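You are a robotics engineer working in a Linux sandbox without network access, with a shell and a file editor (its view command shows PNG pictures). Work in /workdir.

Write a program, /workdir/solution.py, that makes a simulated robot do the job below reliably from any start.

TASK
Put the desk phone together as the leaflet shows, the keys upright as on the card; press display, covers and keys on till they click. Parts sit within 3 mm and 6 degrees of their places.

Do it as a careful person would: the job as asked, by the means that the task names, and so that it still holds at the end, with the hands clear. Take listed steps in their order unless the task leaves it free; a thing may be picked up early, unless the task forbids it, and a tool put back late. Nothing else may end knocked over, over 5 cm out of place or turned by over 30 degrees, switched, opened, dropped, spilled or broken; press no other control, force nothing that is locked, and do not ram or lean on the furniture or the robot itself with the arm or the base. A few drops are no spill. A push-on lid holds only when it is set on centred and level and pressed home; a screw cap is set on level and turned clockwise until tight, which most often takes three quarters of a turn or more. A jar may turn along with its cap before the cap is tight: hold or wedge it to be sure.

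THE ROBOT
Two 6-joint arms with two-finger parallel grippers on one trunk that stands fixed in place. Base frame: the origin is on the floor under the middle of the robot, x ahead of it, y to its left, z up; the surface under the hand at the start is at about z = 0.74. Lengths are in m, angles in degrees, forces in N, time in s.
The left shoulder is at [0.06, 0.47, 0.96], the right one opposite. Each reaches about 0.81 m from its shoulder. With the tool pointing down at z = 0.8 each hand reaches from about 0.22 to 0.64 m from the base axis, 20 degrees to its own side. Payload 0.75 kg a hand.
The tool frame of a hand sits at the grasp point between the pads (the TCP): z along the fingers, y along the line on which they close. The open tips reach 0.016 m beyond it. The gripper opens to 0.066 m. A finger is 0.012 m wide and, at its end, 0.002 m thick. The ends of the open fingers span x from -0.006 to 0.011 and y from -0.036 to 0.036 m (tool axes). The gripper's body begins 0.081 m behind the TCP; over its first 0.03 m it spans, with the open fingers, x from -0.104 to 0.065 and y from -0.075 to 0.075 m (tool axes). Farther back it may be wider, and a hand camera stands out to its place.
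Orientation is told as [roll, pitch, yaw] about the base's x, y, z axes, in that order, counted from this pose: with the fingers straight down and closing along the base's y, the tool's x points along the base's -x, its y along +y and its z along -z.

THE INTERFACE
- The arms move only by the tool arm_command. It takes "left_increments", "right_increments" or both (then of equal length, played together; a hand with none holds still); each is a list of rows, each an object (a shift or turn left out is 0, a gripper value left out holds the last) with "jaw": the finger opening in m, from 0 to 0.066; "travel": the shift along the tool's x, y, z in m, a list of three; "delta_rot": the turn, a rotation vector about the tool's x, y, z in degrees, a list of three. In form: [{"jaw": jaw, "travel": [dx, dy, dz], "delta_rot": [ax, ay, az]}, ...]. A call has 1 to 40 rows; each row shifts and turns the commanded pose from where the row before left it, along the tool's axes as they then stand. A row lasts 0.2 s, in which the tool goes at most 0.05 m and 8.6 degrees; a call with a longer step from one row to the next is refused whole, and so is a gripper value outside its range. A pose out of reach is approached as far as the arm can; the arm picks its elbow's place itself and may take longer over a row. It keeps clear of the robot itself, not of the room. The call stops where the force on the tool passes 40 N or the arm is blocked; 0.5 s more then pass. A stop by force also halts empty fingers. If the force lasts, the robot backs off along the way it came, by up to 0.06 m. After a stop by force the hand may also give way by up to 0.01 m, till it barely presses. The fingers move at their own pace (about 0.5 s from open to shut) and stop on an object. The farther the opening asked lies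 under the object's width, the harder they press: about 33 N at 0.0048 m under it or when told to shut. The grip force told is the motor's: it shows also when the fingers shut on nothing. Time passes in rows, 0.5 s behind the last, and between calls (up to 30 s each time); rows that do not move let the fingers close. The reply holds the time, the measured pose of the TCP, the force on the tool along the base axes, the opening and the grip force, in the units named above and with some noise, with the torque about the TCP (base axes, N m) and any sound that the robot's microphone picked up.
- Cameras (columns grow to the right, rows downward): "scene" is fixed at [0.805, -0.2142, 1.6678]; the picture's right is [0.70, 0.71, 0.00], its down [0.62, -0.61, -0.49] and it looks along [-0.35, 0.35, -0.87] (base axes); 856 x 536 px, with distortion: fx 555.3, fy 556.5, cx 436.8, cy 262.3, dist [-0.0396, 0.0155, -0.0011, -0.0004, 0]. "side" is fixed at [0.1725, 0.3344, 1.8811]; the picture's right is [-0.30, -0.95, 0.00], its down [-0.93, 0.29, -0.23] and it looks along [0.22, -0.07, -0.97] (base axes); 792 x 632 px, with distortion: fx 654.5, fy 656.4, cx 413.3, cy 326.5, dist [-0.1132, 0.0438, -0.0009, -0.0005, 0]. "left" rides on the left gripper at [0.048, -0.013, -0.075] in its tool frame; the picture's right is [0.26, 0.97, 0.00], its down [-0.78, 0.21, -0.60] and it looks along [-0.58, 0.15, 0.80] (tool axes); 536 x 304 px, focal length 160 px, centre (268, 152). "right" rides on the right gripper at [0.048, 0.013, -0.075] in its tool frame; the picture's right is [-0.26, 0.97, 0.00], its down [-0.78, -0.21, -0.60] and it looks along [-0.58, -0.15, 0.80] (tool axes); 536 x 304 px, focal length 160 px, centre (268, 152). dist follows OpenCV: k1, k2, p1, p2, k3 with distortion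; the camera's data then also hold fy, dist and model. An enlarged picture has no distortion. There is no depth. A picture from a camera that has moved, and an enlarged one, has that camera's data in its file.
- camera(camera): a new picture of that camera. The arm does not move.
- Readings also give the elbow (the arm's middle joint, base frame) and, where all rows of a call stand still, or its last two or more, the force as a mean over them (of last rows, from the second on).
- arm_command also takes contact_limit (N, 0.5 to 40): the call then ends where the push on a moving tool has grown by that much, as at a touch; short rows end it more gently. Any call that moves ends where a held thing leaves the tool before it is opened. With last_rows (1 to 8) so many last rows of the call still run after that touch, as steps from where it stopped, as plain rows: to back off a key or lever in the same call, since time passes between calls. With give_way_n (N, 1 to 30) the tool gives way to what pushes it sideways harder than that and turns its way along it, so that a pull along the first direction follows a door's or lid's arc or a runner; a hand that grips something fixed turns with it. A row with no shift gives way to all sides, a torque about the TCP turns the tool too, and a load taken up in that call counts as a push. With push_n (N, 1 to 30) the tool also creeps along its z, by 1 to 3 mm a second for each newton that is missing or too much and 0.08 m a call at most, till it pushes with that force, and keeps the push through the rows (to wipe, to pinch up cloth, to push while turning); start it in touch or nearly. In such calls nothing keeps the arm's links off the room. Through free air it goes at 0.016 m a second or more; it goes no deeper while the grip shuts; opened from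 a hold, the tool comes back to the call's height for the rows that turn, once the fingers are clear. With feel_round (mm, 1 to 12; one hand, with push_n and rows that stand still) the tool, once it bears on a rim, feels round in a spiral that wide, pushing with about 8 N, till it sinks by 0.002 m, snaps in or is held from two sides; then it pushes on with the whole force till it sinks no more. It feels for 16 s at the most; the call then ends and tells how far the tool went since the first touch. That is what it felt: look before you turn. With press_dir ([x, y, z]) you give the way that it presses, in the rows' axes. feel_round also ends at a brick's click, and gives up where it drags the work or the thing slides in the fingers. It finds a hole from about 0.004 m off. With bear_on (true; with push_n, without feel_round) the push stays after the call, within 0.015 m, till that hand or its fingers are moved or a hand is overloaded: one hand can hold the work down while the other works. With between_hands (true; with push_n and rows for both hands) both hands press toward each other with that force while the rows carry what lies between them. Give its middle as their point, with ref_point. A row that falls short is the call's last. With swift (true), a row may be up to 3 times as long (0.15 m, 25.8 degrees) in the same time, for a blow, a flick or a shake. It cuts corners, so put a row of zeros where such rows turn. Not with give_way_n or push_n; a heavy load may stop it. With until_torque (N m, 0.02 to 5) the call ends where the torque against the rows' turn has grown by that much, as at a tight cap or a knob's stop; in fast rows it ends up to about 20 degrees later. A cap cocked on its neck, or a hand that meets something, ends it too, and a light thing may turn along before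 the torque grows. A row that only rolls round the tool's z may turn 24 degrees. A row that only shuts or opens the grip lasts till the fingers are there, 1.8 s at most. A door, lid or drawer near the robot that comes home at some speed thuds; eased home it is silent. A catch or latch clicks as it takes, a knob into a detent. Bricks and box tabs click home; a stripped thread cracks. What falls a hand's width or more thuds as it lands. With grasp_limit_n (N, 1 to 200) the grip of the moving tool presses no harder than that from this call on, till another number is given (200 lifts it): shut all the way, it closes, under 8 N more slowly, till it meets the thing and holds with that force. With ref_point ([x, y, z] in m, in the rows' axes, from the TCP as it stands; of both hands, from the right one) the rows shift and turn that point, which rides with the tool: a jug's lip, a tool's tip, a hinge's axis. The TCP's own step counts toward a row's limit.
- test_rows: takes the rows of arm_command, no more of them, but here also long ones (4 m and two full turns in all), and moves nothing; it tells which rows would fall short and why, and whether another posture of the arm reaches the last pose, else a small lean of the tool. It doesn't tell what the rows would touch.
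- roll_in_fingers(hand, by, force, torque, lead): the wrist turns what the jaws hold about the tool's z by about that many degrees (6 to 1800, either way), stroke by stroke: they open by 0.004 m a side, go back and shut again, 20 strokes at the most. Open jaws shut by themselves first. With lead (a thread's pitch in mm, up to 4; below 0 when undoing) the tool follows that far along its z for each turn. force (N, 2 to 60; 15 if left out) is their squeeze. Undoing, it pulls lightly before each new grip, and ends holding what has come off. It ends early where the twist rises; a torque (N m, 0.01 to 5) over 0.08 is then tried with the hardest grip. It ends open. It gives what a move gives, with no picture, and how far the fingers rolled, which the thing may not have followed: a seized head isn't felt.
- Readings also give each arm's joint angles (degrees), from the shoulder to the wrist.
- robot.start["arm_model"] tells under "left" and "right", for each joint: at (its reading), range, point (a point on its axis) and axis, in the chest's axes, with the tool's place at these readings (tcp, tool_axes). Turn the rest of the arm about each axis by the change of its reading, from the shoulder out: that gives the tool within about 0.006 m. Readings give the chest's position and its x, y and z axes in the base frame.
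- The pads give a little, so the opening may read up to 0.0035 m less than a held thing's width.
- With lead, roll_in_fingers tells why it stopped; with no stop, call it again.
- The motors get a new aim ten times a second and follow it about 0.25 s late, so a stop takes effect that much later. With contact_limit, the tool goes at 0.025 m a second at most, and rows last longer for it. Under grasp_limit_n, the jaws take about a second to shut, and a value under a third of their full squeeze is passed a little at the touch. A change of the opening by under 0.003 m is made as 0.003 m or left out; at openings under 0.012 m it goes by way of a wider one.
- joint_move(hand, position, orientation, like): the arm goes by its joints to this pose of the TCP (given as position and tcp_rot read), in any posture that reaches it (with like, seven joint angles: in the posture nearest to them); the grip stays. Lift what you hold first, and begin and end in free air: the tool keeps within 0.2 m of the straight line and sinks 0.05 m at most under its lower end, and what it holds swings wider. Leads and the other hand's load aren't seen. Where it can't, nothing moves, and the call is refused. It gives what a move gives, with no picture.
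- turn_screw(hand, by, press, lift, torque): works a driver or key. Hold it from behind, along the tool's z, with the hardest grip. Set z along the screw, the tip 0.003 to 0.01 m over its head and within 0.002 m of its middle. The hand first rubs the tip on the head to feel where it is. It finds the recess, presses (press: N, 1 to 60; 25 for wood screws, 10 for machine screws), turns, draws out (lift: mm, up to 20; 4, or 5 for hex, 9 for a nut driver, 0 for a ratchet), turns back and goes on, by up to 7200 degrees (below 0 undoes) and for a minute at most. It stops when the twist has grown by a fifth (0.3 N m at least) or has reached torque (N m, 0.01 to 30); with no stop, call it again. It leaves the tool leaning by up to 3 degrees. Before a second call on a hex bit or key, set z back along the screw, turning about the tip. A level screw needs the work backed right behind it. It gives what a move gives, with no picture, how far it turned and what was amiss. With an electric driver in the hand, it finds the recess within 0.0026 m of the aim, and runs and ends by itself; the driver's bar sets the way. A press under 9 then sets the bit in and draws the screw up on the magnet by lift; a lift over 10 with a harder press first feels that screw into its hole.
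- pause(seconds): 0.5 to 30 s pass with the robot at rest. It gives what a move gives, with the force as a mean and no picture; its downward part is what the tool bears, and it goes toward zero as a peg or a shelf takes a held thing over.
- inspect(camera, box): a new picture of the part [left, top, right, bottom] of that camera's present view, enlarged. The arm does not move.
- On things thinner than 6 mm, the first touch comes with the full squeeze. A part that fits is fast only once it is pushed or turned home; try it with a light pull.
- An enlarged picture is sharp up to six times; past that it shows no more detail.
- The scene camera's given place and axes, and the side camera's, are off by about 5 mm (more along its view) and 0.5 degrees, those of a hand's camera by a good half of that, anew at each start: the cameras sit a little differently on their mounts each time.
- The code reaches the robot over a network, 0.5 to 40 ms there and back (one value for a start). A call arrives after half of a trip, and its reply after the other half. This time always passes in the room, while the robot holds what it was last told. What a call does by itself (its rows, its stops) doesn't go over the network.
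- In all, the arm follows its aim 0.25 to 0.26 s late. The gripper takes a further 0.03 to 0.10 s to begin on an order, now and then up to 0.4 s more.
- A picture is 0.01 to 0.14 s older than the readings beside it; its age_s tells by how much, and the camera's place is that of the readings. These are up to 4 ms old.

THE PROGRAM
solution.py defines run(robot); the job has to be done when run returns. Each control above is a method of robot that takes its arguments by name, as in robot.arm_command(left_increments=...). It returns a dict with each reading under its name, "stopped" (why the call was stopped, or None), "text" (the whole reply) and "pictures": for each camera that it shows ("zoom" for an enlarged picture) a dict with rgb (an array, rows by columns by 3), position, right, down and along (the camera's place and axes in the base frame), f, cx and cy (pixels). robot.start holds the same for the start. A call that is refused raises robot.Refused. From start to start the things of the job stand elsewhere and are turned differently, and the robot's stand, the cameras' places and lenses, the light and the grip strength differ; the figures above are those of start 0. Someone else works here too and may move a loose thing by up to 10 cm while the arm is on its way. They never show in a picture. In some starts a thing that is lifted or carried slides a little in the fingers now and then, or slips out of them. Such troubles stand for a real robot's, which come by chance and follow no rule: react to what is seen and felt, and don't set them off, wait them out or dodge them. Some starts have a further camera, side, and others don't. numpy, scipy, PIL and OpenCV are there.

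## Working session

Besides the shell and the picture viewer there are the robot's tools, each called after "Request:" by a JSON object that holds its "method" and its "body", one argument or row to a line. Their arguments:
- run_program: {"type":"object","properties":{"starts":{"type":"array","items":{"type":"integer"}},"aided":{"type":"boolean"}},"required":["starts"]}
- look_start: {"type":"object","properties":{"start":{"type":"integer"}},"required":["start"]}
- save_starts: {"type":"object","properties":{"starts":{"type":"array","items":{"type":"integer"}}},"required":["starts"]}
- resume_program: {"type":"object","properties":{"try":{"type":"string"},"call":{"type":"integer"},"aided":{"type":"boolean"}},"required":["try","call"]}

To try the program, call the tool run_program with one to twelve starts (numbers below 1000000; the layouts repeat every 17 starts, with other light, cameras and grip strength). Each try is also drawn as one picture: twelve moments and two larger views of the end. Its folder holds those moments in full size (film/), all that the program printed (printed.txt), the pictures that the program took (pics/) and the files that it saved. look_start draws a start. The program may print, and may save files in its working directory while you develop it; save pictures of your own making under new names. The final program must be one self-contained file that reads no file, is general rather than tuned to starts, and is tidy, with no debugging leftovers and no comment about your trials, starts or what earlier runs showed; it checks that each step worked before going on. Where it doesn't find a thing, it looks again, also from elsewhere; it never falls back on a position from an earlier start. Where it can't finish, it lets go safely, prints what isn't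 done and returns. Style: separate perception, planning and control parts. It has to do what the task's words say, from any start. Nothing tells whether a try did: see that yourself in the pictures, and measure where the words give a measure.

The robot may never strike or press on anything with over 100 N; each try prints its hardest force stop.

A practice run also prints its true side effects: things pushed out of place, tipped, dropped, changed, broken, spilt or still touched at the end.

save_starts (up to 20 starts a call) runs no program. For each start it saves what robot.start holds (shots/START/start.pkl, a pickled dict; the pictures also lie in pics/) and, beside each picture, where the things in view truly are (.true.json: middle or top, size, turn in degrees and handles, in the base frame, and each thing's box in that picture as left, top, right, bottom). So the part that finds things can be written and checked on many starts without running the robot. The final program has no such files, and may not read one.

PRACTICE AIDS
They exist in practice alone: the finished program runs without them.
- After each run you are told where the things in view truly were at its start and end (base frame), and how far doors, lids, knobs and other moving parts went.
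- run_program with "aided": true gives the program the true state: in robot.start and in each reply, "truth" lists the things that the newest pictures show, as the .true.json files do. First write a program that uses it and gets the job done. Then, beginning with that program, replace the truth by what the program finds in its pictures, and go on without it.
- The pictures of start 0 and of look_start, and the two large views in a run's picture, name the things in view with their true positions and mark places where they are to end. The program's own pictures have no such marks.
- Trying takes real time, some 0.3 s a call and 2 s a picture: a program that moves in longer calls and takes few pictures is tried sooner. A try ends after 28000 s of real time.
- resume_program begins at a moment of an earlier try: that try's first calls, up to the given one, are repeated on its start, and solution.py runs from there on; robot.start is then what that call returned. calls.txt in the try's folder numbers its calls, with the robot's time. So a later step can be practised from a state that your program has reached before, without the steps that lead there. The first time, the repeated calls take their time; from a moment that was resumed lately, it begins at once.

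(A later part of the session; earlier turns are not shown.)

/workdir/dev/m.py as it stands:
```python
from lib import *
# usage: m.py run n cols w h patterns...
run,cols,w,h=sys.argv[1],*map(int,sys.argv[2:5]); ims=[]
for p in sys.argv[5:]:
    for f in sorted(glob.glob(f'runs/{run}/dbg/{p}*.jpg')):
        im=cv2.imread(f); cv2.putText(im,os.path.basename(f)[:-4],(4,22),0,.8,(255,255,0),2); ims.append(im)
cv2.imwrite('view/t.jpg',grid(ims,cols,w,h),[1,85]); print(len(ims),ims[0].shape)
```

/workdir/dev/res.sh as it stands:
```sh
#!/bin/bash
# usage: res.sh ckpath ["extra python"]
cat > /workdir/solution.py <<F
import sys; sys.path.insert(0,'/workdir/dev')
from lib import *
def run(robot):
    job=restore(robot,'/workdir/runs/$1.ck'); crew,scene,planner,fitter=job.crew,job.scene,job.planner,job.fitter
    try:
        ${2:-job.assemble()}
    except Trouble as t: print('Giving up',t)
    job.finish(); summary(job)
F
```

```bash
cd /workdir; cat src/g_control.py; cat src/c_parts.py
```

```text
# ======================================================================================
# Control
# ======================================================================================

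class Trouble(Exception):
    """A step did not work out; the table has to be looked over before another try."""


class Link:
    """The robot's calls, and the newest readings that they gave."""

    def __init__(self, robot):
        self.robot, self.readings = robot, robot.start
        self.clicks = 0

    def call(self, name, **arguments):
        try:
            reply = getattr(self.robot, name)(**arguments)
        except self.robot.Refused as refusal:
            raise Trouble(f"{name} was refused: {refusal}") from refusal
        if "left_position" in reply:
            self.readings = reply
        self.clicks += any(sound in str(reply.get("heard")) for sound in ("snap", "click"))
        return reply


class Arm:
    """Moves one arm in true coordinates, making up for its joints' friction."""

    OPEN = 66.0
    STILL = {"travel": [0, 0, 0]}
    LEAST_MOVE = np.array([0.03, 0.05, 0.1, 0.08, 0.08, 0.15]) * DEG
    LEARNING = np.array([0.2, 0.6, 0.3, 0.25, 0.3, 0.2])  # share of a miss that is put down to the lag
    STIFFNESS = np.array([300, 330, 200, 100, 100, 50]) * 1000.0  # N mm per radian

    def __init__(self, link, side):
        self.link, self.side, self.hand = link, side, Hand(side)
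        self.lens = link.robot.start["pictures"][side]
        self.reading_bias = self.told_tool()[:3, 3] - self.hand.told_tool(self.lens)[:3, 3]
        self.aim = self.joints()  # what the motors were last told
        self.astray = True  # after a stop, the aim is known only roughly
        self.learnt_lag = np.zeros((2, 6))

    def reading(self, name):
        return self.link.readings[f"{self.side}_{name}"]

    def told_tool(self):
        turn = Rotation.from_euler("xyz", self.reading("tcp_rot"), degrees=True).as_matrix()
        return pose(1000 * np.array(self.reading("position")), turn @ FINGERS_DOWN)

    def joints(self):
        return self.hand.kinematics.joints(shifted(self.told_tool(), -self.reading_bias))

    def tool(self):
        return self.hand.tool(self.joints())

    def gap(self):
        return 1000 * self.reading("finger_gap")

    def force(self):
        return np.array(self.link.readings.get(f"{self.side}_mean force", self.reading("contact_force")))

    # ---- pictures ----

    def picture(self, points=None, margin=0.0):
        """The whole view, or the part of it that holds the points and a margin round them."""
        if points is None:
            return self.link.call("camera", camera=self.side)["pictures"][self.side]
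        whole = self.blank_view()
        pixels = whole.pixels(points)
        border = margin * whole.f / norm(points - whole.eye).min()
        low, high = np.maximum(pixels.min(0) - border, 0), np.minimum(pixels.max(0) + border, whole.size)
        half = whole.size / 2 * np.clip(((high - low) / whole.size).max(), 1 / 6, 1)
        middle = np.clip((low + high) / 2, half, whole.size - half)
        frame = np.r_[middle - half, middle + half].round().astype(int)
        return self.link.call("inspect", camera=self.side, box=frame.tolist())["pictures"]["zoom"]

    def blank_view(self):
        """What the camera covers as the hand now stands, without taking a picture."""
        view = View(self.lens, self.tool() @ self.hand.mount)
        view.tool = self.tool()
        Fingers(self.gap()).cover(view, view.tool)
        return view

    def look(self, points=None, margin=0.0):
        picture = self.picture(points, margin)
        offset = self.told_tool()[:3, 3] - self.hand.told_tool(picture)[:3, 3]
        self.reading_bias = self.reading_bias + 0.1 * np.clip(offset - self.reading_bias, -0.5, 0.5)
        return self.hand.view(picture, self.gap())

    # ---- motion ----

    def lag(self, q):
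        """How far each joint trails its aim while its angle falls (row 0) or rises (row 1)."""
        load = (self.hand.kinematics.UPPER * np.sin(q[1]) + self.hand.kinematics.FORE * np.sin(q[1] + q[2]) - 450) / 100
        usual = np.array([[-0.13, -2.35 - 0.5 * load, -0.9 - 0.1 * load, -0.13, -0.25, -0.18],
                          [0.17, -0.18 - 0.16 * load, 0.03 - 0.05 * load, 0.17, 0.22, 0.2]])
        return usual * DEG + self.learnt_lag

    def play(self, aims, jaw=None, rest=0):
        """Sends joint aims as rows. Returns False if a stop cut them short."""
        rows, kinematics = [], self.hand.kinematics
        for aim in aims:
            aim = np.minimum(aim, kinematics.HIGHEST - 0.1 * DEG)
            before, after = kinematics.tool(self.aim), kinematics.tool(aim)
            distance, angle = gap_between(before, after)
            count = int(max(distance / 49, angle / (8.5 * DEG))) + 1
            shift, turn = (after - before)[:3, 3] / count, rot_vector(inverse(before) @ after) / count
            for i in range(count):
                axes = before[:3, :3] @ rot(i * turn)
                rows.append({"travel": (shift @ axes / 1000).tolist(), "delta_rot": (turn / DEG).tolist()})
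            self.aim = aim
        rows += [self.STILL] * max(rest, 0 if rows else 1)
        if jaw is not None:
            rows[0] = {**rows[0], "jaw": float(np.clip(jaw, 0, self.OPEN)) / 1000}
        for first in range(0, len(rows), 40):
            reply = self.link.call("arm_command", **{f"{self.side}_increments": rows[first:first + 40]})
            if reply["stopped"] or "out of reach" in reply["text"]:
                self.aim, self.astray = self.joints(), True
                return False
        return True

    def jump(self, tool):
        """A move through free air that also sets the motors' aim to a known value."""
        aim = self.hand.joints(tool)
        told = self.hand.kinematics.tool(aim)
        angles = Rotation.from_matrix(told[:3, :3] @ FINGERS_DOWN).as_euler("xyz", degrees=True)
        self.link.call("joint_move", hand=self.side, position=(told[:3, 3] / 1000).tolist(), orientation=angles.tolist())
        self.aim, self.astray = aim, False

    def follow(self, path, jaw=None, rest=0, extra=np.zeros(6)):
        """Leads the joints along a path; one that has next to no way to go is left alone."""
        stands, aim, aims = self.joints(), self.aim, []
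        rising, run = np.zeros(6, int), np.zeros(6)
        for q in path:
            moves = np.abs(q - stands) > self.LEAST_MOVE
            now = np.where(moves, q > stands, rising)
            run = np.where(now == rising, run, 0) + moves * np.abs(q - stands)
            rising, stands = now, np.where(moves, q, stands)
            aim = np.where(moves, q + self.lag(q)[rising, np.arange(6)] + extra, aim)
            aims.append(aim)
        if not self.play(aims, jaw, rest):
            return False
        miss = np.clip(stands - self.joints(), -0.9 * DEG, 0.9 * DEG) * (run > 0.6 * DEG) * (self.force()[2] < 4)
        self.learnt_lag[rising, np.arange(6)] += self.LEARNING * miss
        self.learnt_lag = np.clip(self.learnt_lag, -1.5 * DEG, 1.5 * DEG)
        return True

    def move(self, target, stride=35, jaw=None, rest=0):
        return self.follow(self.hand.line(self.tool(), target, stride), jaw, rest)

    def fine_step(self, target, point, lever):
        """The joint step to a near pose that leaves the elbow alone, and what each joint does.

        A turn counts as much as the shift that it makes at the end of the lever.
        """
        tool, weight = self.tool(), np.repeat((1.0, lever), 3)
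        slopes = self.hand.slopes(self.joints(), point) * weight[:, None] * (1, 1, 0, 1, 1, 1)
        wanted = weight * step_from(target @ inverse(tool), carry(tool, point))
        return np.linalg.lstsq(slopes, wanted, rcond=1e-6)[0], slopes

    def line_up(self, target, point, lever, tolerance, tries):
        """Sets waist and wrist so that the shoulder alone will lower the tool to the target.

        Shoulder and elbow jump when they reverse, so they take no part. Returns the miss.
        """
        extra = np.zeros(6)
        for attempt in range(tries + 1):
            before = self.joints()
            step, slopes = self.fine_step(target, point, lever)
            step[1] = 0
            miss = norm(slopes @ step)
            if miss < tolerance or attempt == tries or not self.follow([before + step], extra=extra):
                return miss
            done = self.joints() - before
            extra = np.where(np.abs(done) < 0.4 * np.abs(step), extra + np.clip(step - done, -0.2 * DEG, 0.2 * DEG), 0)

    def lower(self, target, point):
        """Lowers the point to the target's height by the shoulder alone. Returns what is left."""
        def above():
            return (carry(self.tool(), point) - carry(target, point))[2]

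        if above() > 0.4:
            q = self.joints()
            step = np.eye(6)[1] * above() / -self.hand.slopes(q, point)[2, 1]
            self.follow([q + share * step for share in eased(above() / 4)])
        return above()

    def push(self, newtons, point):
        """Bears down harder with a point that already rests on something."""
        step = -newtons * self.hand.slopes(self.joints(), point)[2] / self.STIFFNESS
        return self.play([self.aim + step / 2, self.aim + step], rest=1)

    def feel_round(self, radius):
        """Lets the robot feel for the hole under the load. Its aim is then where it stands."""
        down = self.told_tool()[:3, :3].T @ -UP
        self.link.call("arm_command", **{f"{self.side}_increments": [self.STILL] * 2},
                       push_n=8, feel_round=radius, press_dir=down.tolist())
        self.aim, self.astray = self.joints(), True

    def relax(self):
        """Takes any push off, so that the joints' friction alone holds the arm."""
        q = self.joints()
        self.play([(self.aim + q + self.lag(q).mean(0)) / 2, q + self.lag(q).mean(0)])

    def grip(self, jaw):
        self.play([], jaw)
        return self.gap()


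def stem_place(column, row):
    """Middle of a key stem on the board; row 0 lies next to the display."""
    return np.array([-12 + 26.0 * (column - 1), -32 + 23.0 * (1.5 - row)])


TUB = Shape([
    box((210, 180), (0.5, 24), soft=1, foot=0.3, step=HUE, hollows=(
        box((52.6, 174.8), (6, 25), (-76.1, 0), soft=1, step=LIT),
        box((146.8, 174.8), (6, 25), (29, 0), soft=1, step=LIT))),
    *[box((129.5, 4.5), (6, 8.5), (29, y), foot=0, weight=0.6, step=LIT) for y in (75, 12, -32, -75)],
    cylinder(46.5, (6, 9.5), (-76, -28), foot=0, step=LIT,
             hollows=(cylinder(39, (0, 20), (-76, -28), foot=0, step=LIT),)),
    box((28.5, 22.5), (6, 10.7), (-76, 20), foot=0, step=LIT,
        hollows=(box((23, 17), (0, 20), (-76, 20), foot=0, step=LIT),)),
], spacing=3)
BOARD = Shape([
    box((145, 173), (0, 1.6), foot=0.3),
    box((77.4, 91.3), (1.6, 14.4), (-12, -32), soft=0.3, foot=0),
    *[box((8, 5.3), (14.4, 22.6), stem_place(c, r), soft=1, foot=0) for c in range(3) for r in range(4)],
    box((30, 7), (1.6, 8.4), (0, 55), soft=1, foot=0),
    box((22, 50), (1.6, 13.4), (52, -10), soft=0.4, foot=0),
    box((14, 14), (1.6, 3.4), (52, -58), foot=0),
], spacing=3)
KEYPAD_COVER = Shape([
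    box((151.7, 180), (5, 13), soft=0.8, foot=0.5, step=LIT, hollows=(
        box((98.8, 38.8), (0, 14), (0, 55), soft=0.8, step=LIT),
        box((79.8, 93.7), (0, 14), (-12.1, -31.9), soft=0.8, step=LIT)))], spacing=3)
CRADLE_COVER = Shape([
    box((58, 180), (5, 18), soft=1.2, foot=0.5, step=HUE, hollows=(
        box((47.4, 49.6), (9, 19), (0, 58.1), soft=1.2, step=LIT),
        box((47.4, 37.5), (9, 19), (0, -64), soft=1.2, step=LIT),
        box((16.5, 11.3), (0, 19), (0, 20), soft=1.2, step=LIT)))],
    [box((35.6, 2.2), (0, 18), (0, -2.35 - 5 * i), weight=0.3) for i in range(8)])
DISPLAY = Shape([box((96, 36), (0, 20), soft=1, foot=0.5)], [box((86, 27), (0, 20.2))], 2)
PLUNGER = Shape([box((22, 16), (0, 12), soft=1, foot=0.5),
                 box((14, 9), (12, 35), soft=1.4, foot=0)], spacing=1.2)
SPEAKER = Shape([cylinder(38, (0, 17), soft=1.4, foot=0.5)],
                [cylinder(32.8, (0, 17.2)), cylinder(10.5, (0, 17.2), weight=0.5)], 1.5)
KEY = Shape([box((19, 16), (0, 15), soft=1, foot=0.5)], spacing=0.9)
HANDSET = Shape([box((46, 47), (0, 22.6), (0, 58.5), soft=3.4),
                 box((46, 35), (0, 22.6), (0, -64.5), soft=3.4),
                 box((36, 158), (17.6, 32), soft=3.4, foot=0.5, weight=0.3)])


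@dataclass(frozen=True)
class Grip:
    """Two faces to hold a part by: the middle between them, and the way that they face."""
    place: tuple
    facing: float  # degrees about z; 0 closes along y
    width: float
    overlap: float  # how far the fingertips reach past the middle
    cost: float = 0.0
    slack: float = 0.0  # how far off the middle the faces still give a hold


@dataclass(eq=False)
class Kind:
    name: str
    shape: Shape
    tint: tuple = None  # lightness, blueness and greenness against the table's
    turns: int = 1  # in how many ways round it looks and fits the same
    seat: tuple = (0, 0, 0)  # its place in the tub
    entry: float = 0.0  # how far above its seat it first meets what guides it
    rest: float = 0.0  # how far above its seat it lies before it clicks in
    feels: float = np.inf  # up to what height above its seat it may be rubbed round to find it
    grips: tuple = ()
    press_at: tuple = (0, 0)  # where on its top a fingertip presses it home

    @property
    def size(self):
        return norm(self.shape.high[:2])

    @property
    def clicks(self):
        return self.rest > 0

    @property
    def tumbles(self):
        """When it falls, it may come to lie on any face."""
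        return self.size < 55

    @property
    def broad(self):
        """In the fingers it hides most of the phone."""
        return self.shape.high[0] > 60


KINDS = {kind.name: kind for kind in (
    Kind("tub", TUB, grips=(
        *[Grip((-47.1, y, 20), 90, 5.4, 4, abs(y) / 30) for y in (0, -60, 60)],
        *[Grip((-76, y, 20), 0, 2.6, 4, 3) for y in (-88.7, 88.7)])),
    Kind("board", BOARD, (-0.52, -0.2, 0.32), seat=(29, 0, 9), entry=15, feels=0, grips=(
        Grip((52, -10, 8.5), 90, 22, 4.5), Grip((52, -10, 10), 90, 22, 3, 2), Grip((52, -10, 8.5), 0, 50, 4.5, 3))),
    Kind("keypad cover", KEYPAD_COVER, (0.34, -0.32, -0.03), seat=(29, 0, 19), entry=8, rest=2, grips=(
        Grip((52, 0, 10), 90, 48, 3.2), Grip((52, 0, 11), 90, 48, 2.5, 1), Grip((52, -30, 11), 90, 48, 2.5, 3),
        Grip((0, 25.3, 10), 0, 20.6, 3.5, 1)), press_at=(0, 23)),
    Kind("cradle cover", CRADLE_COVER, (-0.17, -0.28, -0.04), seat=(-76, 0, 19), entry=17, rest=2, feels=10, grips=(
        Grip((0, 0, 13), 90, 58, 5), *[Grip((0, y, 14.5), 90, 58, 3.5, 1 + abs(y) / 10) for y in (0, -25, 25)])),
    Kind("handset", HANDSET, (-0.69, -0.35, -0.03), seat=(-76, 0, 29), entry=8, grips=(
        *[Grip((0, y, 27), 90, 36, 6.5, abs(y) / 10) for y in (0, -25, 20)],)),
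    Kind("display", DISPLAY, (0.15, -0.38, 0.09), turns=2, seat=(29, 55, 11.3), entry=6.5, rest=2, grips=(
        Grip((0, 0, 14), 0, 36, 6),)),
    Kind("speaker", SPEAKER, (-0.49, -0.34, -0.03), turns=12, seat=(-76, -28, 6), entry=4, grips=(
        Grip((0, 0, 12.5), 0, 38, 4), Grip((0, 0, 13.5), 0, 38, 3, 1))),
    Kind("plunger", PLUNGER, (-0.47, -1.18, -0.43), turns=2, seat=(-76, 20, 6), entry=5, grips=(
        Grip((0, 0, 28), 0, 9, 6, slack=7), Grip((0, 0, 28), 90, 14, 6, slack=4.5),
        Grip((0, 0, 31), 0, 9, 3, 3), Grip((0, 0, 31), 90, 14, 4, 3))),
    Kind("key", KEY, (0.29, -0.44, 0), entry=7.4, rest=2, grips=(
        Grip((0, 0, 11.5), 0, 16, 3.5, slack=8), Grip((0, 0, 11.5), 90, 19, 3.5, slack=6.5),
        Grip((0, 0, 12.3), 0, 16, 2.5, 1), Grip((0, 0, 12.3), 90, 19, 2.5, 1))),
)}
KEY_LAYOUT = "123456789*0#"
# The ink on the keys' tops in the layout's order, from none (.) to full (9); 1.5 cells a millimetre.
KEY_PRINTS = """
.................. .................. .................. .................. .................. ..................
........264....... ......146641...... .......2331....... .......13331...... .....1555553...... .......3553.......
.......4896....... ......599995...... ......599982...... .......49993...... .....1899995...... ......499994......
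......29996....... .....18966981..... .....1897895...... .......69993...... .....1894342...... ......794597......
......13796....... .....19922991..... .....2881497...... ......186793...... .....188221....... .....1891265......
........796....... .....17823981..... ......111696...... ......394793...... .....1898972...... .....189211.......
........796....... .........696...... ........6993...... ......592893...... .....1896895...... .....1897872......
........795....... ........3992...... ........6982...... ......781893...... ......551597...... .....1898996......
........795....... .......1894....... ........1696...... .....296.893...... ......11.497...... .....1992497......
........795....... ......1796........ .....276.497...... .....4951894...... .....2871497...... .....1991398......
........795....... ......4981........ .....3981597...... .....59989981..... .....3981597...... .....1892497......
........795....... .....18997761..... .....2995795...... .....47779971..... .....2996895...... ......798895......
........795....... .....29999981..... ......699982...... ........1893...... ......699981...... ......389971......
........232....... ......233333...... ......14542....... .........562...... .......2331....... .......121........
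.................. .................. .................. .................. .................. ..................
..24.42.41.321.... ....23.3331232.... ...13211331332.... .....11.1..11..... .....4221212...... ...41232211122....
..251521331431.... ....33.42424.1.... ...2314331141..... ....322131234..... .....3254123...... ...423434223.22...
..234324451431.... ...144242334.1.... ...23.43421532.... ....411243434..... ....13254123...... ...333322423.22...
..113123.223343... ...11123331232.... ...143324314...... ....232331224..... ....3312132421.... ...22112.31132....
.................. .................. ........11........ .....11........... .................. ..................
.................. .................. .................. .................. .................. ..................
......555554...... ......14663....... .......2442....... .................. .......1221....... ..................
.....1999998...... ......699994...... ......389994...... .................. ......289983...... .......11..11.....
......444797...... .....1895697...... ......797697...... .......1661....... ......798897...... .......783.683....
........1895...... .....1992397...... .....18932981..... .......1881....... .....18933981..... ......18921892....
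........3992...... .....1796796...... .....18932981..... ...1...1881...1... .....18932991..... ......29812981....
........696....... ......499992...... .....18954981..... ..1762.1881.2671.. .....18932991..... ......497.497.....
.......2993....... ......796796...... ......6999981..... ..28995188148982.. .....18932981..... .....479857983....
.......4981....... .....1892397...... ......1565981..... ...269866658862... .....18932981..... ....1899999995....
.......796........ .....1991398...... ......11.2981..... .....25555552..... .....18932981..... .....399439941....
......1894........ .....1893497...... ......7822981..... .....25555552..... .....18933981..... ....149934993.....
......2992........ ......799995...... ......797796...... ...268856668962... ......7977981..... ....5999999981....
......4991........ ......279861...... ......389982...... ..28984188159982.. ......499994...... ....389758974.....
......244......... ........11........ .......1221....... ..1762.1881.2671.. .......2442....... .....794.794......
.................. .................. .................. ...1...1881...1... .................. ....18921892......
...22112122112.... ....3423.223.3.... .3.41221212.21341. .......1881....... ..122.2211221221.. ....29812981......
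...32331332222.... ....14.4.32423.... .32423144.243.13.. .......1661....... ..41324144211414.. ....386.387.......
...311322322231... ....14.4132341.... .14243.44..51.31.. .................. .14.235324421543.. .....11..11.......
.......31...11.... ....12.232.13..... ..41422121.3.2431. .................. ..33314..3321313.. ..................
.................. .................. .................. .................. ..........11...... ..................
"""


@functools.cache
def key_prints():
    """Each key's ink, 6 pixels a millimetre."""
    rows = [line.split() for line in KEY_PRINTS.replace(".", "0").strip().splitlines()]
    prints = [column for bank in (rows[:20], rows[20:]) for column in zip(*bank)]
    return {label: cv2.resize(np.float32([list(row) for row in cells]), None, fx=4, fy=4, interpolation=cv2.INTER_CUBIC)
            for label, cells in zip(KEY_LAYOUT, prints)}


def printed_key(label):
    """The kind of one key: the outline of its digit shows as edges, and it has its own stem."""
    ink, strokes = cv2.resize(key_prints()[label], None, fx=3, fy=3), []
    for contour in cv2.findContours((ink > 4.4).astype(np.uint8), cv2.RETR_LIST, cv2.CHAIN_APPROX_NONE)[0]:
        flat = (contour[:, 0] + 0.5 - np.array(ink.shape[::-1]) / 2) * (1, -1) / 18
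        points = np.c_[flat, np.full(len(flat), KEY.high[2])]
        if flat[:, 1].max() > -2.5:
            strokes.append((points[::13], unit(np.roll(points, 4, 0) - np.roll(points, -4, 0))[::13]))
    row, column = divmod(KEY_LAYOUT.index(label), 3)
    return replace(KINDS["key"], shape=Shape(KEY.solids, spacing=0.9, strokes=strokes), turns=1 if label.isdigit() else 2,
                   seat=np.add(KINDS["board"].seat, (*stem_place(column, row), 15.2)))


PARTS = {name: kind for name, kind in KINDS.items() if name != "key"}
PARTS.update({f"key {label}": printed_key(label) for label in KEY_LAYOUT})
ORDER = ("board", "speaker", "plunger", "display", "cradle cover", "keypad cover",
         *(f"key {label}" for label in KEY_LAYOUT), "handset")
```

```bash
cd /workdir; cat dev/lib.py | head -20; grep -n "checkpoint trouble" runs/020_start24/log.txt; sed -n '/^74[0-9] /p' runs/020_start24/log.txt | head -20; dev/res.sh 020_start24/ck/trouble1 "scene.things['key 6'].fell=True; scene.things['key 6'].lost=True; job.assemble()"; cat solution.py
```

```text
import os; os.environ["OMP_NUM_THREADS"]="1"; os.environ["OPENBLAS_NUM_THREADS"]="1"
import sys,pickle,glob,time
for _f in sorted(glob.glob('/workdir/src/*.py')): exec(compile(open(_f).read(),_f,'exec'))
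exec(compile(open('/workdir/dev/debug.py').read(),'/workdir/dev/debug.py','exec'))
478:621 == checkpoint trouble0 t=838
503:748 == checkpoint trouble1 t=1006
746:1092 == checkpoint trouble2 t=1466
769:1216 == checkpoint trouble3 t=1637
792:1340 == checkpoint trouble4 t=1808
743 examine key [(0.49), (0.8), (0.8), (0.8)] [ 364. -343.  740.]
743   read 7 1 -0.049 0.002
745 examine key [(0.3), (0.33), (0.33), (0.3)] [ 757. -313.  740.]
748 examine key [(0.39), (0.39), (0.54), (0.34)] [573.  28. 738.]
748 TROUBLE the key 6 is not to be found
748 == checkpoint trouble1 t=1006
748 PLAN key 7 left home cost 6.0 w19 lean 0 at [310. 166.] yaw 64
import sys; sys.path.insert(0,'/workdir/dev')
from lib import *
def run(robot):
    job=restore(robot,'/workdir/runs/020_start24/ck/trouble1.ck'); crew,scene,planner,fitter=job.crew,job.scene,job.planner,job.fitter
    try:
        scene.things['key 6'].fell=True; scene.things['key 6'].lost=True; job.assemble()
    except Trouble as t: print('Giving up',t)
    job.finish(); summary(job)
```

Request:
{"method": "resume_program", "body": {
  "try": "020_start24",
  "call": 748,
  "aided": true
}}

```text
start 24: the program ran to its end; ended at 1690 s after 460 calls; force stops 1, the hardest at 40 N; side effects: none; picture: runs/023_start24/film.png
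truly, at the start (base frame, m): phone tub middle [0.494, 0.063, 0.752], turned -89.0 degrees; circuit board middle [0.415, 0.282, 0.751], turned -90.0 degrees; phone speaker middle [0.415, -0.089, 0.748], turned 164.0 degrees; hook plunger middle [0.357, -0.046, 0.757], turned 13.0 degrees; spare handset middle [0.48, -0.267, 0.758], turned 103.0 degrees; phone display middle [0.303, -0.085, 0.75], turned -98.0 degrees; cradle cover middle [0.367, 0.52, 0.749], turned 166.0 degrees; keypad cover middle [0.641, 0.417, 0.746], turned 169.0 degrees; eight keycap middle [0.565, -0.156, 0.747], turned 167.0 degrees; star keycap middle [0.307, -0.31, 0.747], turned -16.0 degrees; three keycap middle [0.558, -0.354, 0.747], turned 101.0 degrees; five keycap middle [0.679, 0.114, 0.747], turned 149.0 degrees; pound keycap middle [0.351, 0.004, 0.747], turned -111.0 degrees; one keycap middle [0.366, 0.056, 0.747], turned -97.0 degrees; seven keycap middle [0.314, 0.165, 0.747], turned 154.0 degrees; zero keycap middle [0.669, -0.222, 0.747], turned -109.0 degrees
truly, at the end (base frame, m): phone tub middle [0.49, 0.097, 0.752], turned -87.0 degrees; circuit board middle [0.492, 0.068, 0.76], turned -87.0 degrees; phone speaker middle [0.458, 0.171, 0.754], turned 106.0 degrees; hook plunger middle [0.506, 0.173, 0.763], turned 93.0 degrees; spare handset middle [0.485, 0.173, 0.787], turned -87.0 degrees; phone display middle [0.547, 0.071, 0.761], turned -87.0 degrees; cradle cover middle [0.486, 0.173, 0.768], turned -87.0 degrees; keypad cover middle [0.491, 0.068, 0.766], turned -87.0 degrees; eight keycap middle [0.448, 0.078, 0.772], turned -87.0 degrees; star keycap middle [0.423, 0.103, 0.772], turned 93.0 degrees; three keycap middle [0.495, 0.054, 0.772],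 turned -87.0 degrees; five keycap middle [0.471, 0.079, 0.772], turned -87.0 degrees; pound keycap middle [0.426, 0.051, 0.772], turned -86.0 degrees; one keycap middle [0.492, 0.106, 0.772], turned -87.0 degrees; seven keycap middle [0.446, 0.104, 0.772], turned -87.0 degrees; zero keycap middle [0.425, 0.077, 0.772], turned -86.0 degrees
The phone is put together.
calls 1208 t=1690 feel 5 fingertips 3 relays 5 cpu 85
```

```bash
cd /workdir; grep -E "PLAN|RUM|DROPPED|TROUBLE|!|FIND|set down|lying key 6|held key 6|grip key 6|SEAT key 6" runs/023_start24/log.txt | head -50 | cut -c1-220; python3 dev/m.py 023_start24 2 800 456 '*rum'
```

```text
757 RUM wide key 6 [ 364. -342.] 45 4 views: 0.83 ev 158 at [ 364.3 -343.   745.4] up [ 0. 10.  0.] 53252 | TRUE None
765 RUM close key 6 key 6 [ 364. -342.] 45 4 views: 0.81 ev 157 at [ 364.  -342.5  746.1] up [-0. 10. -0.] [(0.81), (0.81), (0.8), (0.8), (0.68), (0.68), (0.64), (0.64), (0.54)] | TRUE None
765 PLAN key 6 right [ 301.5 -383. ] cost 36.4 w19 lean -72 at [ 358. -346.] yaw 30
767 lying key 6 0.85 [0.3 -0.5 -0.2|-0.0 -0.1 0.0]
769 lying key 6 0.84 [0.1 -0.4 0.2|-0.0 0.0 0.0]
773 grip key 6 open 37.0 [1.5 0.5 0.5] [-0.1  0.3 -0. ] gap 18.2
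776 held key 6 0.84 [0.1 0.2 0.1|-0.5 -0.1 -0.0]
778 set down left 1.2 [-0.5 -0.8 -1.1|0.6 -0.3 -0.3]
789 RUM wide key 6 [ 308. -384.] 45 4 views: 0.82 ev 164 at [ 308.8 -384.2  746.4] up [ -0. -10.   0.] 45585 | TRUE None
797 RUM close key 6 key 6 [ 308. -384.] 45 4 views: 0.79 ev 153 at [ 308.2 -383.8  746.5] up [-0. 10. -0.] [(0.8), (0.8), (0.79), (0.79), (0.68), (0.68), (0.68), (0.68), (0.53)] | TRUE None
797 PLAN key 6 right [ 351. -347.] cost 5.9 w19 lean -54 at [ 301. -384.] yaw 0
799 lying key 6 0.85 [0.5 -0.3 0.0|-0.0 -0.4 0.0]
801 lying key 6 0.85 [-0.0 -0.4 -0.2|-0.0 0.0 0.0]
805 grip key 6 open 37.0 [ 1.5 -0.4  0.7] [ 0.2  0.5 -0.2] gap 18.2
808 held key 6 0.86 [0.2 0.8 0.6|1.1 -0.0 -0.1]
810 set down left -0.2 [0.4 0.8 -2.2|-0.3 -0.0 0.0]
813 PLAN key 6 right [300. -35.] cost 16.4 w16 lean 0 at [ 351. -348.] yaw 30
815 lying key 6 0.82 [-0.9 0.5 -0.6|-0.1 0.1 0.8]
817 lying key 6 0.77 [-0.0 -0.4 -0.7|0.0 -0.2 0.0]
822 grip key 6 open 34 [-0.2 -0.5  0.3] [0.2 0.  0.1] gap 15.4
825 held key 6 0.8 [-0.8 -0.0 0.3|-0.2 -0.7 -0.3]
827 set down left 2.2 [0.3 -2.1 0.2|-0.3 -0.1 -0.3]
830 PLAN key 6 left home cost 8.0 w16 lean 10 at [298. -35.] yaw 90
833 lying key 6 0.83 [1.3 0.2 0.2|0.1 0.1 -0.0]
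835 lying key 6 0.78 [0.3 -0.0 -0.8|0.2 0.1 0.4]
840 grip key 6 open 34 [ 1.2 -1.2  0.2] [ 0.2  0.6 -0.1] gap 15.4
843 held key 6 0.76 [-0.3 -0.1 0.6|0.2 -0.1 -0.0]
846 held key 6 0.8 [0.0 0.0 0.1|0.1 -0.2 -0.0]
857 held key 6 0.78 [-0.1 0.1 0.3|0.2 0.8 0.1]
859   ! heard: snap
864 SEAT key 6 0.85 [0.2 0.1 1.5|0.3 0.2 -0.5] 
864 PLAN key 7 left home cost 6.0 w19 lean 0 at [310. 166.] yaw 64
887   ! stopped in row 2 (left hand): it sank and bears again, or is held from two sides; the commanded pose is now the measured one
893   ! heard: snap
898 PLAN key 8 right home cost 15.1 w16 lean 36 at [ 561. -155.] yaw 168
927   ! stopped in row 2 (right hand): it sank and bears again, or is held from two sides; the commanded pose is now the measured one
938   ! stopped in row 3 (right hand): the force on the tool passed its limit at 40 N (the readings are from after the stop); the commanded pose is now the measured one
975   ! heard: snap
977 PLAN key 9 right home cost 11.8 w16 lean 28 at [ 511. -182.] yaw -84
1004   ! heard: snap
1009 PLAN key * right [297.  25.] cost 14.5 w19 lean 10 at [ 303. -310.] yaw 76
1021 set down left 2.7 [-0.6 -0.1 0.7|0.0 -0.1 -0.1]
1024 PLAN key * left home cost 6.0 w19 lean 0 at [298.  25.] yaw -90
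1049   ! heard: snap
1049   ! stopped in row 2 (left hand): it sank and bears again, or is held from two sides; the commanded pose is now the measured one
1055 PLAN key 0 right home cost 18.8 w16 lean 36 at [ 666. -221.] yaw -107
1119   ! heard: snap
1121 PLAN key # left home cost 7.4 w16 lean 10 at [348.   5.] yaw 69
1143   ! stopped in row 2 (left hand): it sank and bears again, or is held from two sides; the commanded pose is now the measured one
1149   ! heard: snap
4 (608, 1072, 3)
```

View /workdir/view/t.jpg

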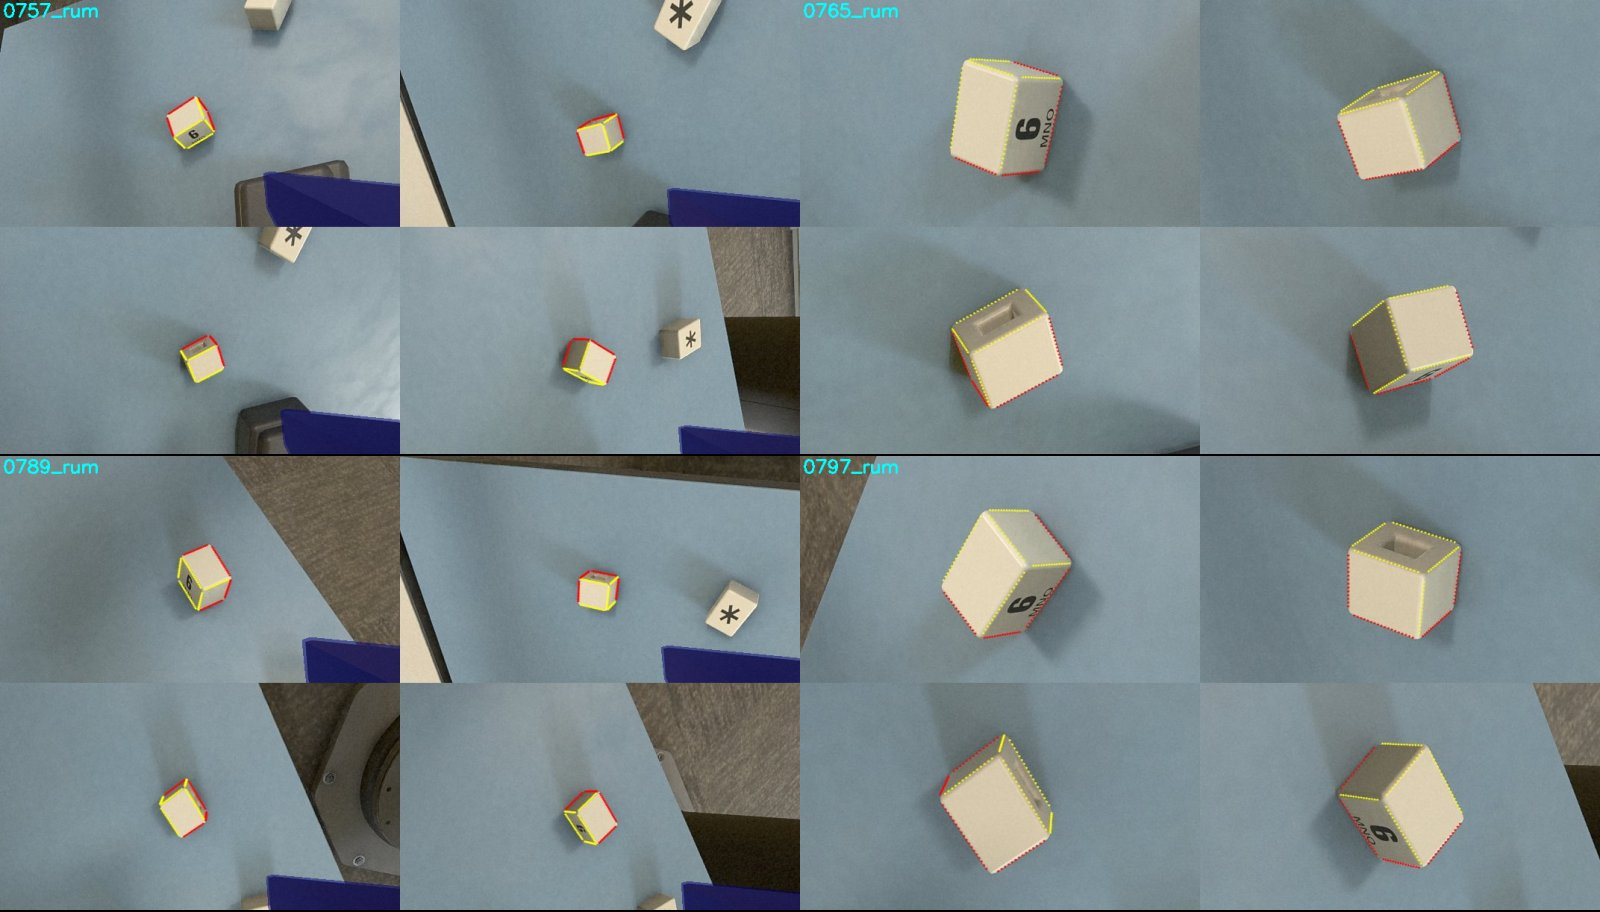

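```bash
cd /workdir; python3 - <<'E'
import glob,re,collections,numpy as np
D=collections.defaultdict(list)
for f in sorted(glob.glob('runs/0[12][09]_start*/log.txt')):
    cur=None
    for l in open(f):
        m=re.match(r'\d+ PLAN (.*?) (left|right) ',l)
        if m: cur=m.group(1).split()[0]
        m=re.match(r'(\d+)\s+loose (\w+) ([\d.]+) (\d+)',l)
        if m and cur in('plunger','display','cradle'): D[cur,m.group(2)].append((float(m.group(3)),int(m.group(4)),f[5:16],m.group(1)))
for k,v in D.items():
    a=np.array([x[:2] for x in v]); print(k,len(v),'support',np.percentile(a[:,0],[0,5,25,50,95]),'n',np.percentile(a[:,1],[0,5,25,50,95]), sorted(x for x in v if x[1]>25)[:5])
E
cat src/d_fit.py | sed -n 95,294p
```

```text
('plunger', 'speaker') 40 support [0.73  0.749 0.79  0.8   0.84 ] n [ 33.    51.35  65.5   94.5  142.  ] [(0.73, 57, '020_start34', '197'), (0.73, 83, '020_start28', '192'), (0.75, 33, '020_start32', '256'), (0.76, 59, '020_start34', '186'), (0.76, 62, '020_start24', '238')]
('display', 'speaker') 30 support [0.     0.     0.     0.     0.8455] n [ 0.   0.   0.   0.  29.1] [(0.74, 28, '020_start33', '212'), (0.77, 30, '020_start34', '233'), (0.85, 30, '020_start33', '229')]
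('display', 'plunger') 30 support [0.   0.   0.   0.79 0.84] n [ 0.  0.  0. 38. 99.] [(0.75, 61, '020_start26', '331'), (0.78, 38, '020_start28', '206'), (0.78, 50, '020_start33', '229'), (0.78, 98, '020_start31', '206'), (0.78, 99, '020_start28', '204')]
('cradle', 'speaker') 31 support [0. 0. 0. 0. 0.] n [0. 0. 0. 0. 0.] []
('cradle', 'plunger') 31 support [0.    0.    0.    0.78  0.855] n [ 0.   0.   0.  10.  35.5] [(0.78, 31, '020_start34', '264'), (0.78, 32, '020_start24', '305'), (0.78, 41, '020_start28', '248'), (0.79, 26, '020_start29', '267'), (0.79, 28, '020_start27', '261')]
    change = (profile[:, 2:] - profile[:, :-2]) / (2 * stride)
    grey = change.mean(-1, keepdims=True)
    slope = np.select([kinds[:, None] == HUE, kinds[:, None] == LIT],
                      [3 * norm(change - grey), 2.5 * np.maximum(grey[..., 0], 0)], norm(change))
    before, here, after = slope[:, :-2], slope[:, 1:-1], slope[:, 2:]
    peak = np.where((here > before) & (here >= after) & view.shows(line[:, 2:-2], 1), here, 0)
    best = np.argsort(-peak, 1)[:, :4]
    before, here, after, peak = (np.take_along_axis(v, best, 1) for v in (before, here, after, peak))
    fine = 0.5 * (before - after) / np.minimum(before - 2 * here + after, -1e-9)
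    strength = peak**2 / (peak**2 + 0.05**2) * (0.25 + 0.75 * peak / (peak.max(1, keepdims=True) + 1e-9))
    return offsets[2:-2][best] + np.clip(fine, -0.5, 0.5) * stride, strength


def nearest_step(offsets, strength, moved, sigma):
    """Residual to the step that each sample most likely belongs to, and the trust in it."""
    miss = offsets - moved[:, None]
    like = strength * np.exp(-0.5 * (miss / sigma) ** 2)
    total = like.sum(1)
    return (like * miss).sum(1) / (total + 1e-9), total / (total + 0.15)


def pixel_slopes(view, points, normal, pivot):
    """How far a sample moves across its edge for a shift, and for a turn about the pivot."""
    local = (points - view.eye) @ view.camera[:3, :3]
    slope = np.c_[normal, -(normal * local[:, :2]).sum(1) / local[:, 2]] * (view.f / local[:, 2:])
    slope = slope @ view.camera[:3, :3].T
    return np.c_[slope, np.cross(points - pivot, slope)]


@dataclass
class Fit:
    """The rigid motion that lays bodies onto their pictures, and how well it does."""
    motion: np.ndarray
    support: float = 0.0  # share of the visible edge samples that found their edge
    samples: float = 0.0
    information: np.ndarray = field(default_factory=lambda: np.zeros((6, 6)))


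def spread(shift, turn_degrees, axes=np.eye(3)):
    """Covariance of a motion about its pivot, from standard deviations along given axes."""
    both = np.kron(np.eye(2), axes[:3, :3])
    sigma = np.r_[np.broadcast_to(shift, 3), np.broadcast_to(turn_degrees, 3) * DEG]
    return both @ np.diag(sigma**2) @ both.T


def motion_from(step, pivot):
    return shifted(turned_about(pivot, step[3:]), step[:3])


def step_from(motion, pivot):
    return np.r_[carry(motion, pivot) - pivot, rot_vector(motion)]


def refine(views, bodies, pivot, prior, screens=(), start=np.eye(4), reaches=(9, 5, 3)):
    """Pulls the bodies' edges onto the pictures' nearest steps, ever more narrowly."""
    fit, stiffness = Fit(start), np.linalg.inv(prior)
    for reach in reaches:
        moved = [(shape, fit.motion @ frame) for shape, frame in bodies]
        centre, found = carry(fit.motion, pivot), []
        for view in views:
            points, along, weight, kinds, _ = visible_edges(view, moved, screens)
            if len(points):
                pixels, tangent, normal = across_edges(view, points, along)
                found.append((*steps_across(view, pixels, tangent, normal, kinds, reach),
                              pixel_slopes(view, points, normal, centre), weight))
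        if not found:
            return Fit(fit.motion)
        offsets, strength, slopes, weight = (np.concatenate(column) for column in zip(*found))
        so_far, step = step_from(fit.motion, pivot), np.zeros(6)
        for sigma in np.geomspace(reach / 2, max(reach / 5, 0.8), 5):
            miss, trust = nearest_step(offsets, strength, slopes @ step, sigma)
            weighted = slopes.T * (trust * weight / (6 * sigma**2))
            information = weighted @ slopes
            step += np.linalg.solve(information + stiffness, weighted @ miss - stiffness @ (so_far + step))
        fit = Fit(motion_from(step, centre) @ fit.motion, trust @ weight / weight.sum(),
                  weight.sum(), information)
    return fit


def edge_maps(view):
    """For eight directions, how clearly a step runs through each pixel; and wider spreads."""
    tones = view.tones(1.0)
    gx, gy = cv2.Sobel(tones, -1, 1, 0, scale=1 / 8), cv2.Sobel(tones, -1, 0, 1, scale=1 / 8)
    xx, xy, yy = (cv2.transform(v, np.ones((1, 3))) for v in (gx * gx, gx * gy, gy * gy))
    power = np.sqrt((xx - yy) ** 2 + 4 * xy**2)
    clear = power / (power + np.float32(0.035**2))
    blind = view.covered.copy()
    blind[[0, -1]], blind[:, [0, -1]] = True, True
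    cosine, sine = (xx - yy) / (power + 1e-9), 2 * xy / (power + 1e-9)
    maps = {1: [], 2: [], 4: []}
    for angle in np.arange(8) * np.pi / 4:
        layer = clear * np.maximum(2 * (cosine * np.float32(np.cos(angle)) + sine * np.float32(np.sin(angle))) - 1, 0)
        layer[blind] = 0
        for level, stack in maps.items():
            if level > 1:
                layer = cv2.dilate(layer, np.ones((3, 3), np.uint8))[::2, ::2]
            stack.append(cv2.GaussianBlur(layer, (0, 0), 1.0))
    for level, stack in maps.items():
        maps[level] = np.array(stack)
        maps[level][:, blind[::level, ::level]] = 0.2
    return maps


def evenly(weight, count):
    return np.searchsorted(np.cumsum(weight), (np.arange(count) + 0.5) / count * weight.sum())


def clearness(view, points, along, frames, level):
    """For each of many poses of some edge samples, how clearly a step runs along each sample."""
    if view.maps is None:
        view.maps = edge_maps(view)
    ends = np.c_[np.vstack([points, points + along]), np.ones(2 * len(points))].T
    local = np.float32(inverse(view.camera)[:3] @ frames) @ np.float32(ends)
    scale = np.float32(view.f) / np.maximum(local[:, 2], 1)
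    (u, u2), (v, v2) = (np.split(local[:, i] * scale + np.float32(view.centre[i]), 2, 1) for i in (0, 1))
    direction = (np.arctan2(u - u2, v2 - v) * (8 / np.pi) + 16.5).astype(int) % 8
    maps = view.maps[level]
    row = np.clip(v / level + 0.5, 0, maps.shape[1] - 1).astype(int)
    column = np.clip(u / level + 0.5, 0, maps.shape[2] - 1).astype(int)
    return maps[direction, row, column]


def search(view, bodies, pivot, prior, screens=(), keep=3):
    """The likeliest motions within a wide prior, by trying many and narrowing down."""
    points, along, weight, *_ = visible_edges(view, bodies, screens)
    if len(points) < 12:
        return []
    points, along = points[evenly(weight, 120)], along[evenly(weight, 120)]
    slopes = pixel_slopes(view, points, across_edges(view, points, along)[2], pivot)
    stiffness, random = np.linalg.inv(prior), np.random.default_rng(0)

    def scores(steps, level):
        frames = poses(pivot + steps[:, :3], Rotation.from_rotvec(steps[:, 3:]).as_matrix())
        return clearness(view, points - pivot, along, frames, level).mean(1) - 0.004 * ((steps @ stiffness) * steps).sum(1)

    def apart(steps, count, pixels):
        images, picked = steps @ slopes.T, []
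        left = np.ones(len(steps), bool)
        while left.any() and len(picked) < count:
            picked.append(left.argmax())
            left &= ((images - images[picked[-1]]) ** 2).mean(1) > pixels**2
        return steps[picked]

    steps = random.multivariate_normal(np.zeros(6), 1.4 * prior, 2500)
    for level, jitter, parents in ((4, 7, 30), (4, 4, 24), (2, 3, 16), (2, 2, 10), (1, 1.2, 6)):
        steps = apart(steps[np.argsort(-scores(steps, level))[:300]], parents, jitter)
        near = np.linalg.inv(3 * stiffness + 4 * slopes.T @ slopes / len(slopes) / jitter**2)
        children = np.repeat(steps, 50, 0) + random.multivariate_normal(np.zeros(6), near, 50 * len(steps))
        steps = np.vstack([steps, children])
    steps = apart(steps[np.argsort(-scores(steps, 1))], keep, 3)
    return [motion_from(step, pivot) for step in steps]


def locate(views, bodies, pivot, prior, screens=()):
    """Searches the first view widely, then refines the best guesses on all views."""
    starts = search(views[0], bodies, pivot, prior, screens)
    fits = [refine(views, bodies, pivot, prior, screens, start, (6, 3)) for start in starts]
    if not fits:
        return Fit(np.eye(4))
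    best = max(fits, key=lambda fit: fit.support)
    return refine(views, bodies, pivot, prior, screens, best.motion, (4, 3))


def sift(views, shape, frames):
    """The best few of very many poses of a shape's middle, each improved by trying others near it."""
    chosen, random = evenly(shape.weight, 56), np.random.default_rng(0)
    faces = shape.first[chosen], shape.second[chosen]
    points = shape.points[chosen] - 0.3 * shape.soft[chosen, None] * sum(faces) - shape.middle

    def score(view, frames, level):
        eyes = np.einsum("ni,nij->nj", view.eye - frames[:, :3, 3], frames[:, :3, :3])
        shown = np.maximum(*(eyes @ face.T - (face * points).sum(1) for face in faces)) > 10
        return (shown * (clearness(view, points, shape.along[chosen], frames, level) - 0.25)).sum(1)

    def scores(frames, level):
        batches = np.array_split(frames, len(frames) // 2000 + 1)
        return np.concatenate([sum(score(view, batch, level) for view in views) for batch in batches])

    pixel = np.mean([norm(view.eye - frames[0, :3, 3]) / view.f for view in views])
    for level, jitter, keep in ((4, 4, 600), (4, 3, 300), (4, 2, 150), (2, 2, 80), (2, 1.2, 40), (2, 1, 20)):
        frames = frames[np.argsort(-scores(frames, level))[:keep]]
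        steps = random.normal(0, jitter * pixel, (40, 6)) * (np.arange(40) > 0)[:, None]
        near = frames[:, None] @ poses(steps[:, :3], Rotation.from_rotvec(steps[:, 3:] / norm(points).mean()).as_matrix())
        frames = near[np.arange(len(near)), scores(near.reshape(-1, 4, 4), level).reshape(len(near), -1).argmax(1)]
    return frames[np.argsort(-scores(frames, 2))]


class Verdict:
    """A shape laid on each of several views by itself, since the cameras' places are not exact."""

    def __init__(self, views, shape, frame, screens, doubt, fitter=refine):
        pivot = carry(frame, shape.middle)
        prior = spread(doubt, min(3 * doubt, 70 * doubt / norm(shape.high[:2])))
        fits = [fitter([view], [(shape, frame)], pivot, prior, screens) for view in views]
        found = np.array([fit.support * fit.samples for fit in fits]) + 1e-6
        samples = sum(fit.samples for fit in fits)
        self.frames = [fit.motion @ frame for fit in fits]
        self.frame = motion_from(np.average([step_from(fit.motion, pivot) for fit in fits], 0, found), pivot) @ frame
        self.support = found.sum() / (samples + 0.05 * shape.weight.sum())
        self.evidence = (self.support - 0.4) * samples
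```

```bash
cd /workdir; cat src/b_shapes.py | sed -n 60,150p; cat dev/ed.py
```

```text
    half = np.array(size) / 2
    return Solid(np.append(np.subtract(at, half), z[0]), np.append(np.add(at, half), z[1]), **more)


def cylinder(diameter, z, at=(0, 0), **more):
    return box((diameter, diameter), z, at, circular=True, **more)


def outline(solid, spacing):
    """Points round a solid's plan, with their outward normals and the side they lie on."""
    middle, half = (solid.low + solid.high)[:2] / 2, (solid.high - solid.low)[:2] / 2
    if solid.circular:
        angle = np.linspace(0, 2 * np.pi, int(round(2 * np.pi * half[0] / spacing / 4)) * 4, False)
        normals = np.c_[np.cos(angle), np.sin(angle)]
        return middle + half[0] * normals, normals
    points, normals = [], []
    for axis, sign in itertools.product((0, 1), (-1, 1)):
        length = max(half[1 - axis] - solid.soft - 0.4, 0.3)
        share = spread_over(2 * length, spacing)
        normal = np.zeros((len(share), 2))
        normal[:, axis] = sign
        point = middle + normal * half
        point[:, 1 - axis] += length * (2 * share - 1)
        points.append(point)
        normals.append(normal)
    return np.vstack(points), np.vstack(normals)


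def spread_over(length, spacing):
    count = max(int(round(length / spacing)), 3)
    return (np.arange(count) + 0.5) / count


class Shape:
    """A part: its solids, and samples of its edges and of the outlines printed on it.

    Each sample has a place, the normals of the two faces that meet there, the radius they
    are softened by, a weight and a kind of step. A print has the same normal twice.
    """

    def __init__(self, solids, prints=(), spacing=2.5, strokes=()):
        self.solids = solids
        rows = []

        def add(points, along, first, second, soft, weight, step=ANY):
            columns = [np.broadcast_to(v, points.shape) for v in (points, along, first, second)]
            if weight > 0:
                rows.append(np.c_[(*columns, np.full((len(points), 3), (soft, weight, step)))])

        def ring(solid, z, facing, outward, soft, weight):
            points, normals = outline(solid, spacing)
            points, normals = np.c_[points, np.full(len(points), z)], np.c_[normals, 0 * points[:, 0]]
            second = outward * normals if outward else facing * UP
            step = solid.step if facing > 0 or solid.step == HUE else ANY
            add(points, np.cross(UP, normals) * (outward or 1), facing * UP, second, soft, weight, step)

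        for solid in solids:
            (x0, y0, z0), (x1, y1, z1) = solid.low, solid.high
            ring(solid, z1, 1, 1, solid.soft, solid.weight)
            ring(solid, z0, -1, 1, solid.soft, solid.weight * solid.foot)
            clear = z1 - z0 - 2 * solid.soft - 0.8
            if not solid.circular and clear > 2:
                heights = z0 + solid.soft + 0.4 + clear * spread_over(clear, spacing)
                for (x, nx), (y, ny) in itertools.product(((x0, -1), (x1, 1)), ((y0, -1), (y1, 1))):
                    points = np.c_[np.full((len(heights), 2), (x, y)), heights]
                    add(points, UP, (nx, 0, 0), (0, ny, 0), solid.soft, solid.weight)
            for hollow in solid.hollows:
                weight = solid.weight * hollow.weight
                ring(hollow, z1, 1, -1, hollow.soft, weight)
                if hollow.low[2] <= z0:
                    ring(hollow, z0, -1, -1, hollow.soft, weight * hollow.foot)
        for mark in prints:
            ring(mark, mark.high[2], 1, 0, 0.0, mark.weight)
        for points, along in strokes:
            add(points, along, UP, UP, 0.0, 0.8, LIT)
        table = np.vstack(rows)
        self.points, self.along, self.first, self.second = (table[:, i:i + 3] for i in (0, 3, 6, 9))
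        self.soft, self.weight, self.step = table[:, 12:].T
        self.low = np.min([s.low for s in solids], 0)
        self.high = np.max([s.high for s in solids], 0)
        self.middle = (self.low + self.high) / 2
        self.corners = np.array(list(itertools.product(*zip(self.low, self.high))))

    def distance(self, points):
        return np.min([solid.distance(points) for solid in self.solids], 0)

    def plan_distance(self, points):
        """The same for its footprint, in which only holes that go right through are left out."""
        distances = []
        for solid in self.solids:
            holes = tuple(replace(h, low=h.low - 99 * UP, high=h.high + 99 * UP)
def sub(f,a,b):
    f='/workdir/src/'+{'a':'a_geometry','b':'b_shapes','c':'c_parts','d':'d_fit','e':'e_hand','f':'f_detect','g':'g_control','h':'h_plan','i':'i_crew','j':'j_work','k':'k_run'}[f]+'.py'
    s=open(f).read(); assert s.count(a)==1,(f,s.count(a),a); open(f,'w').write(s.replace(a,b))
```

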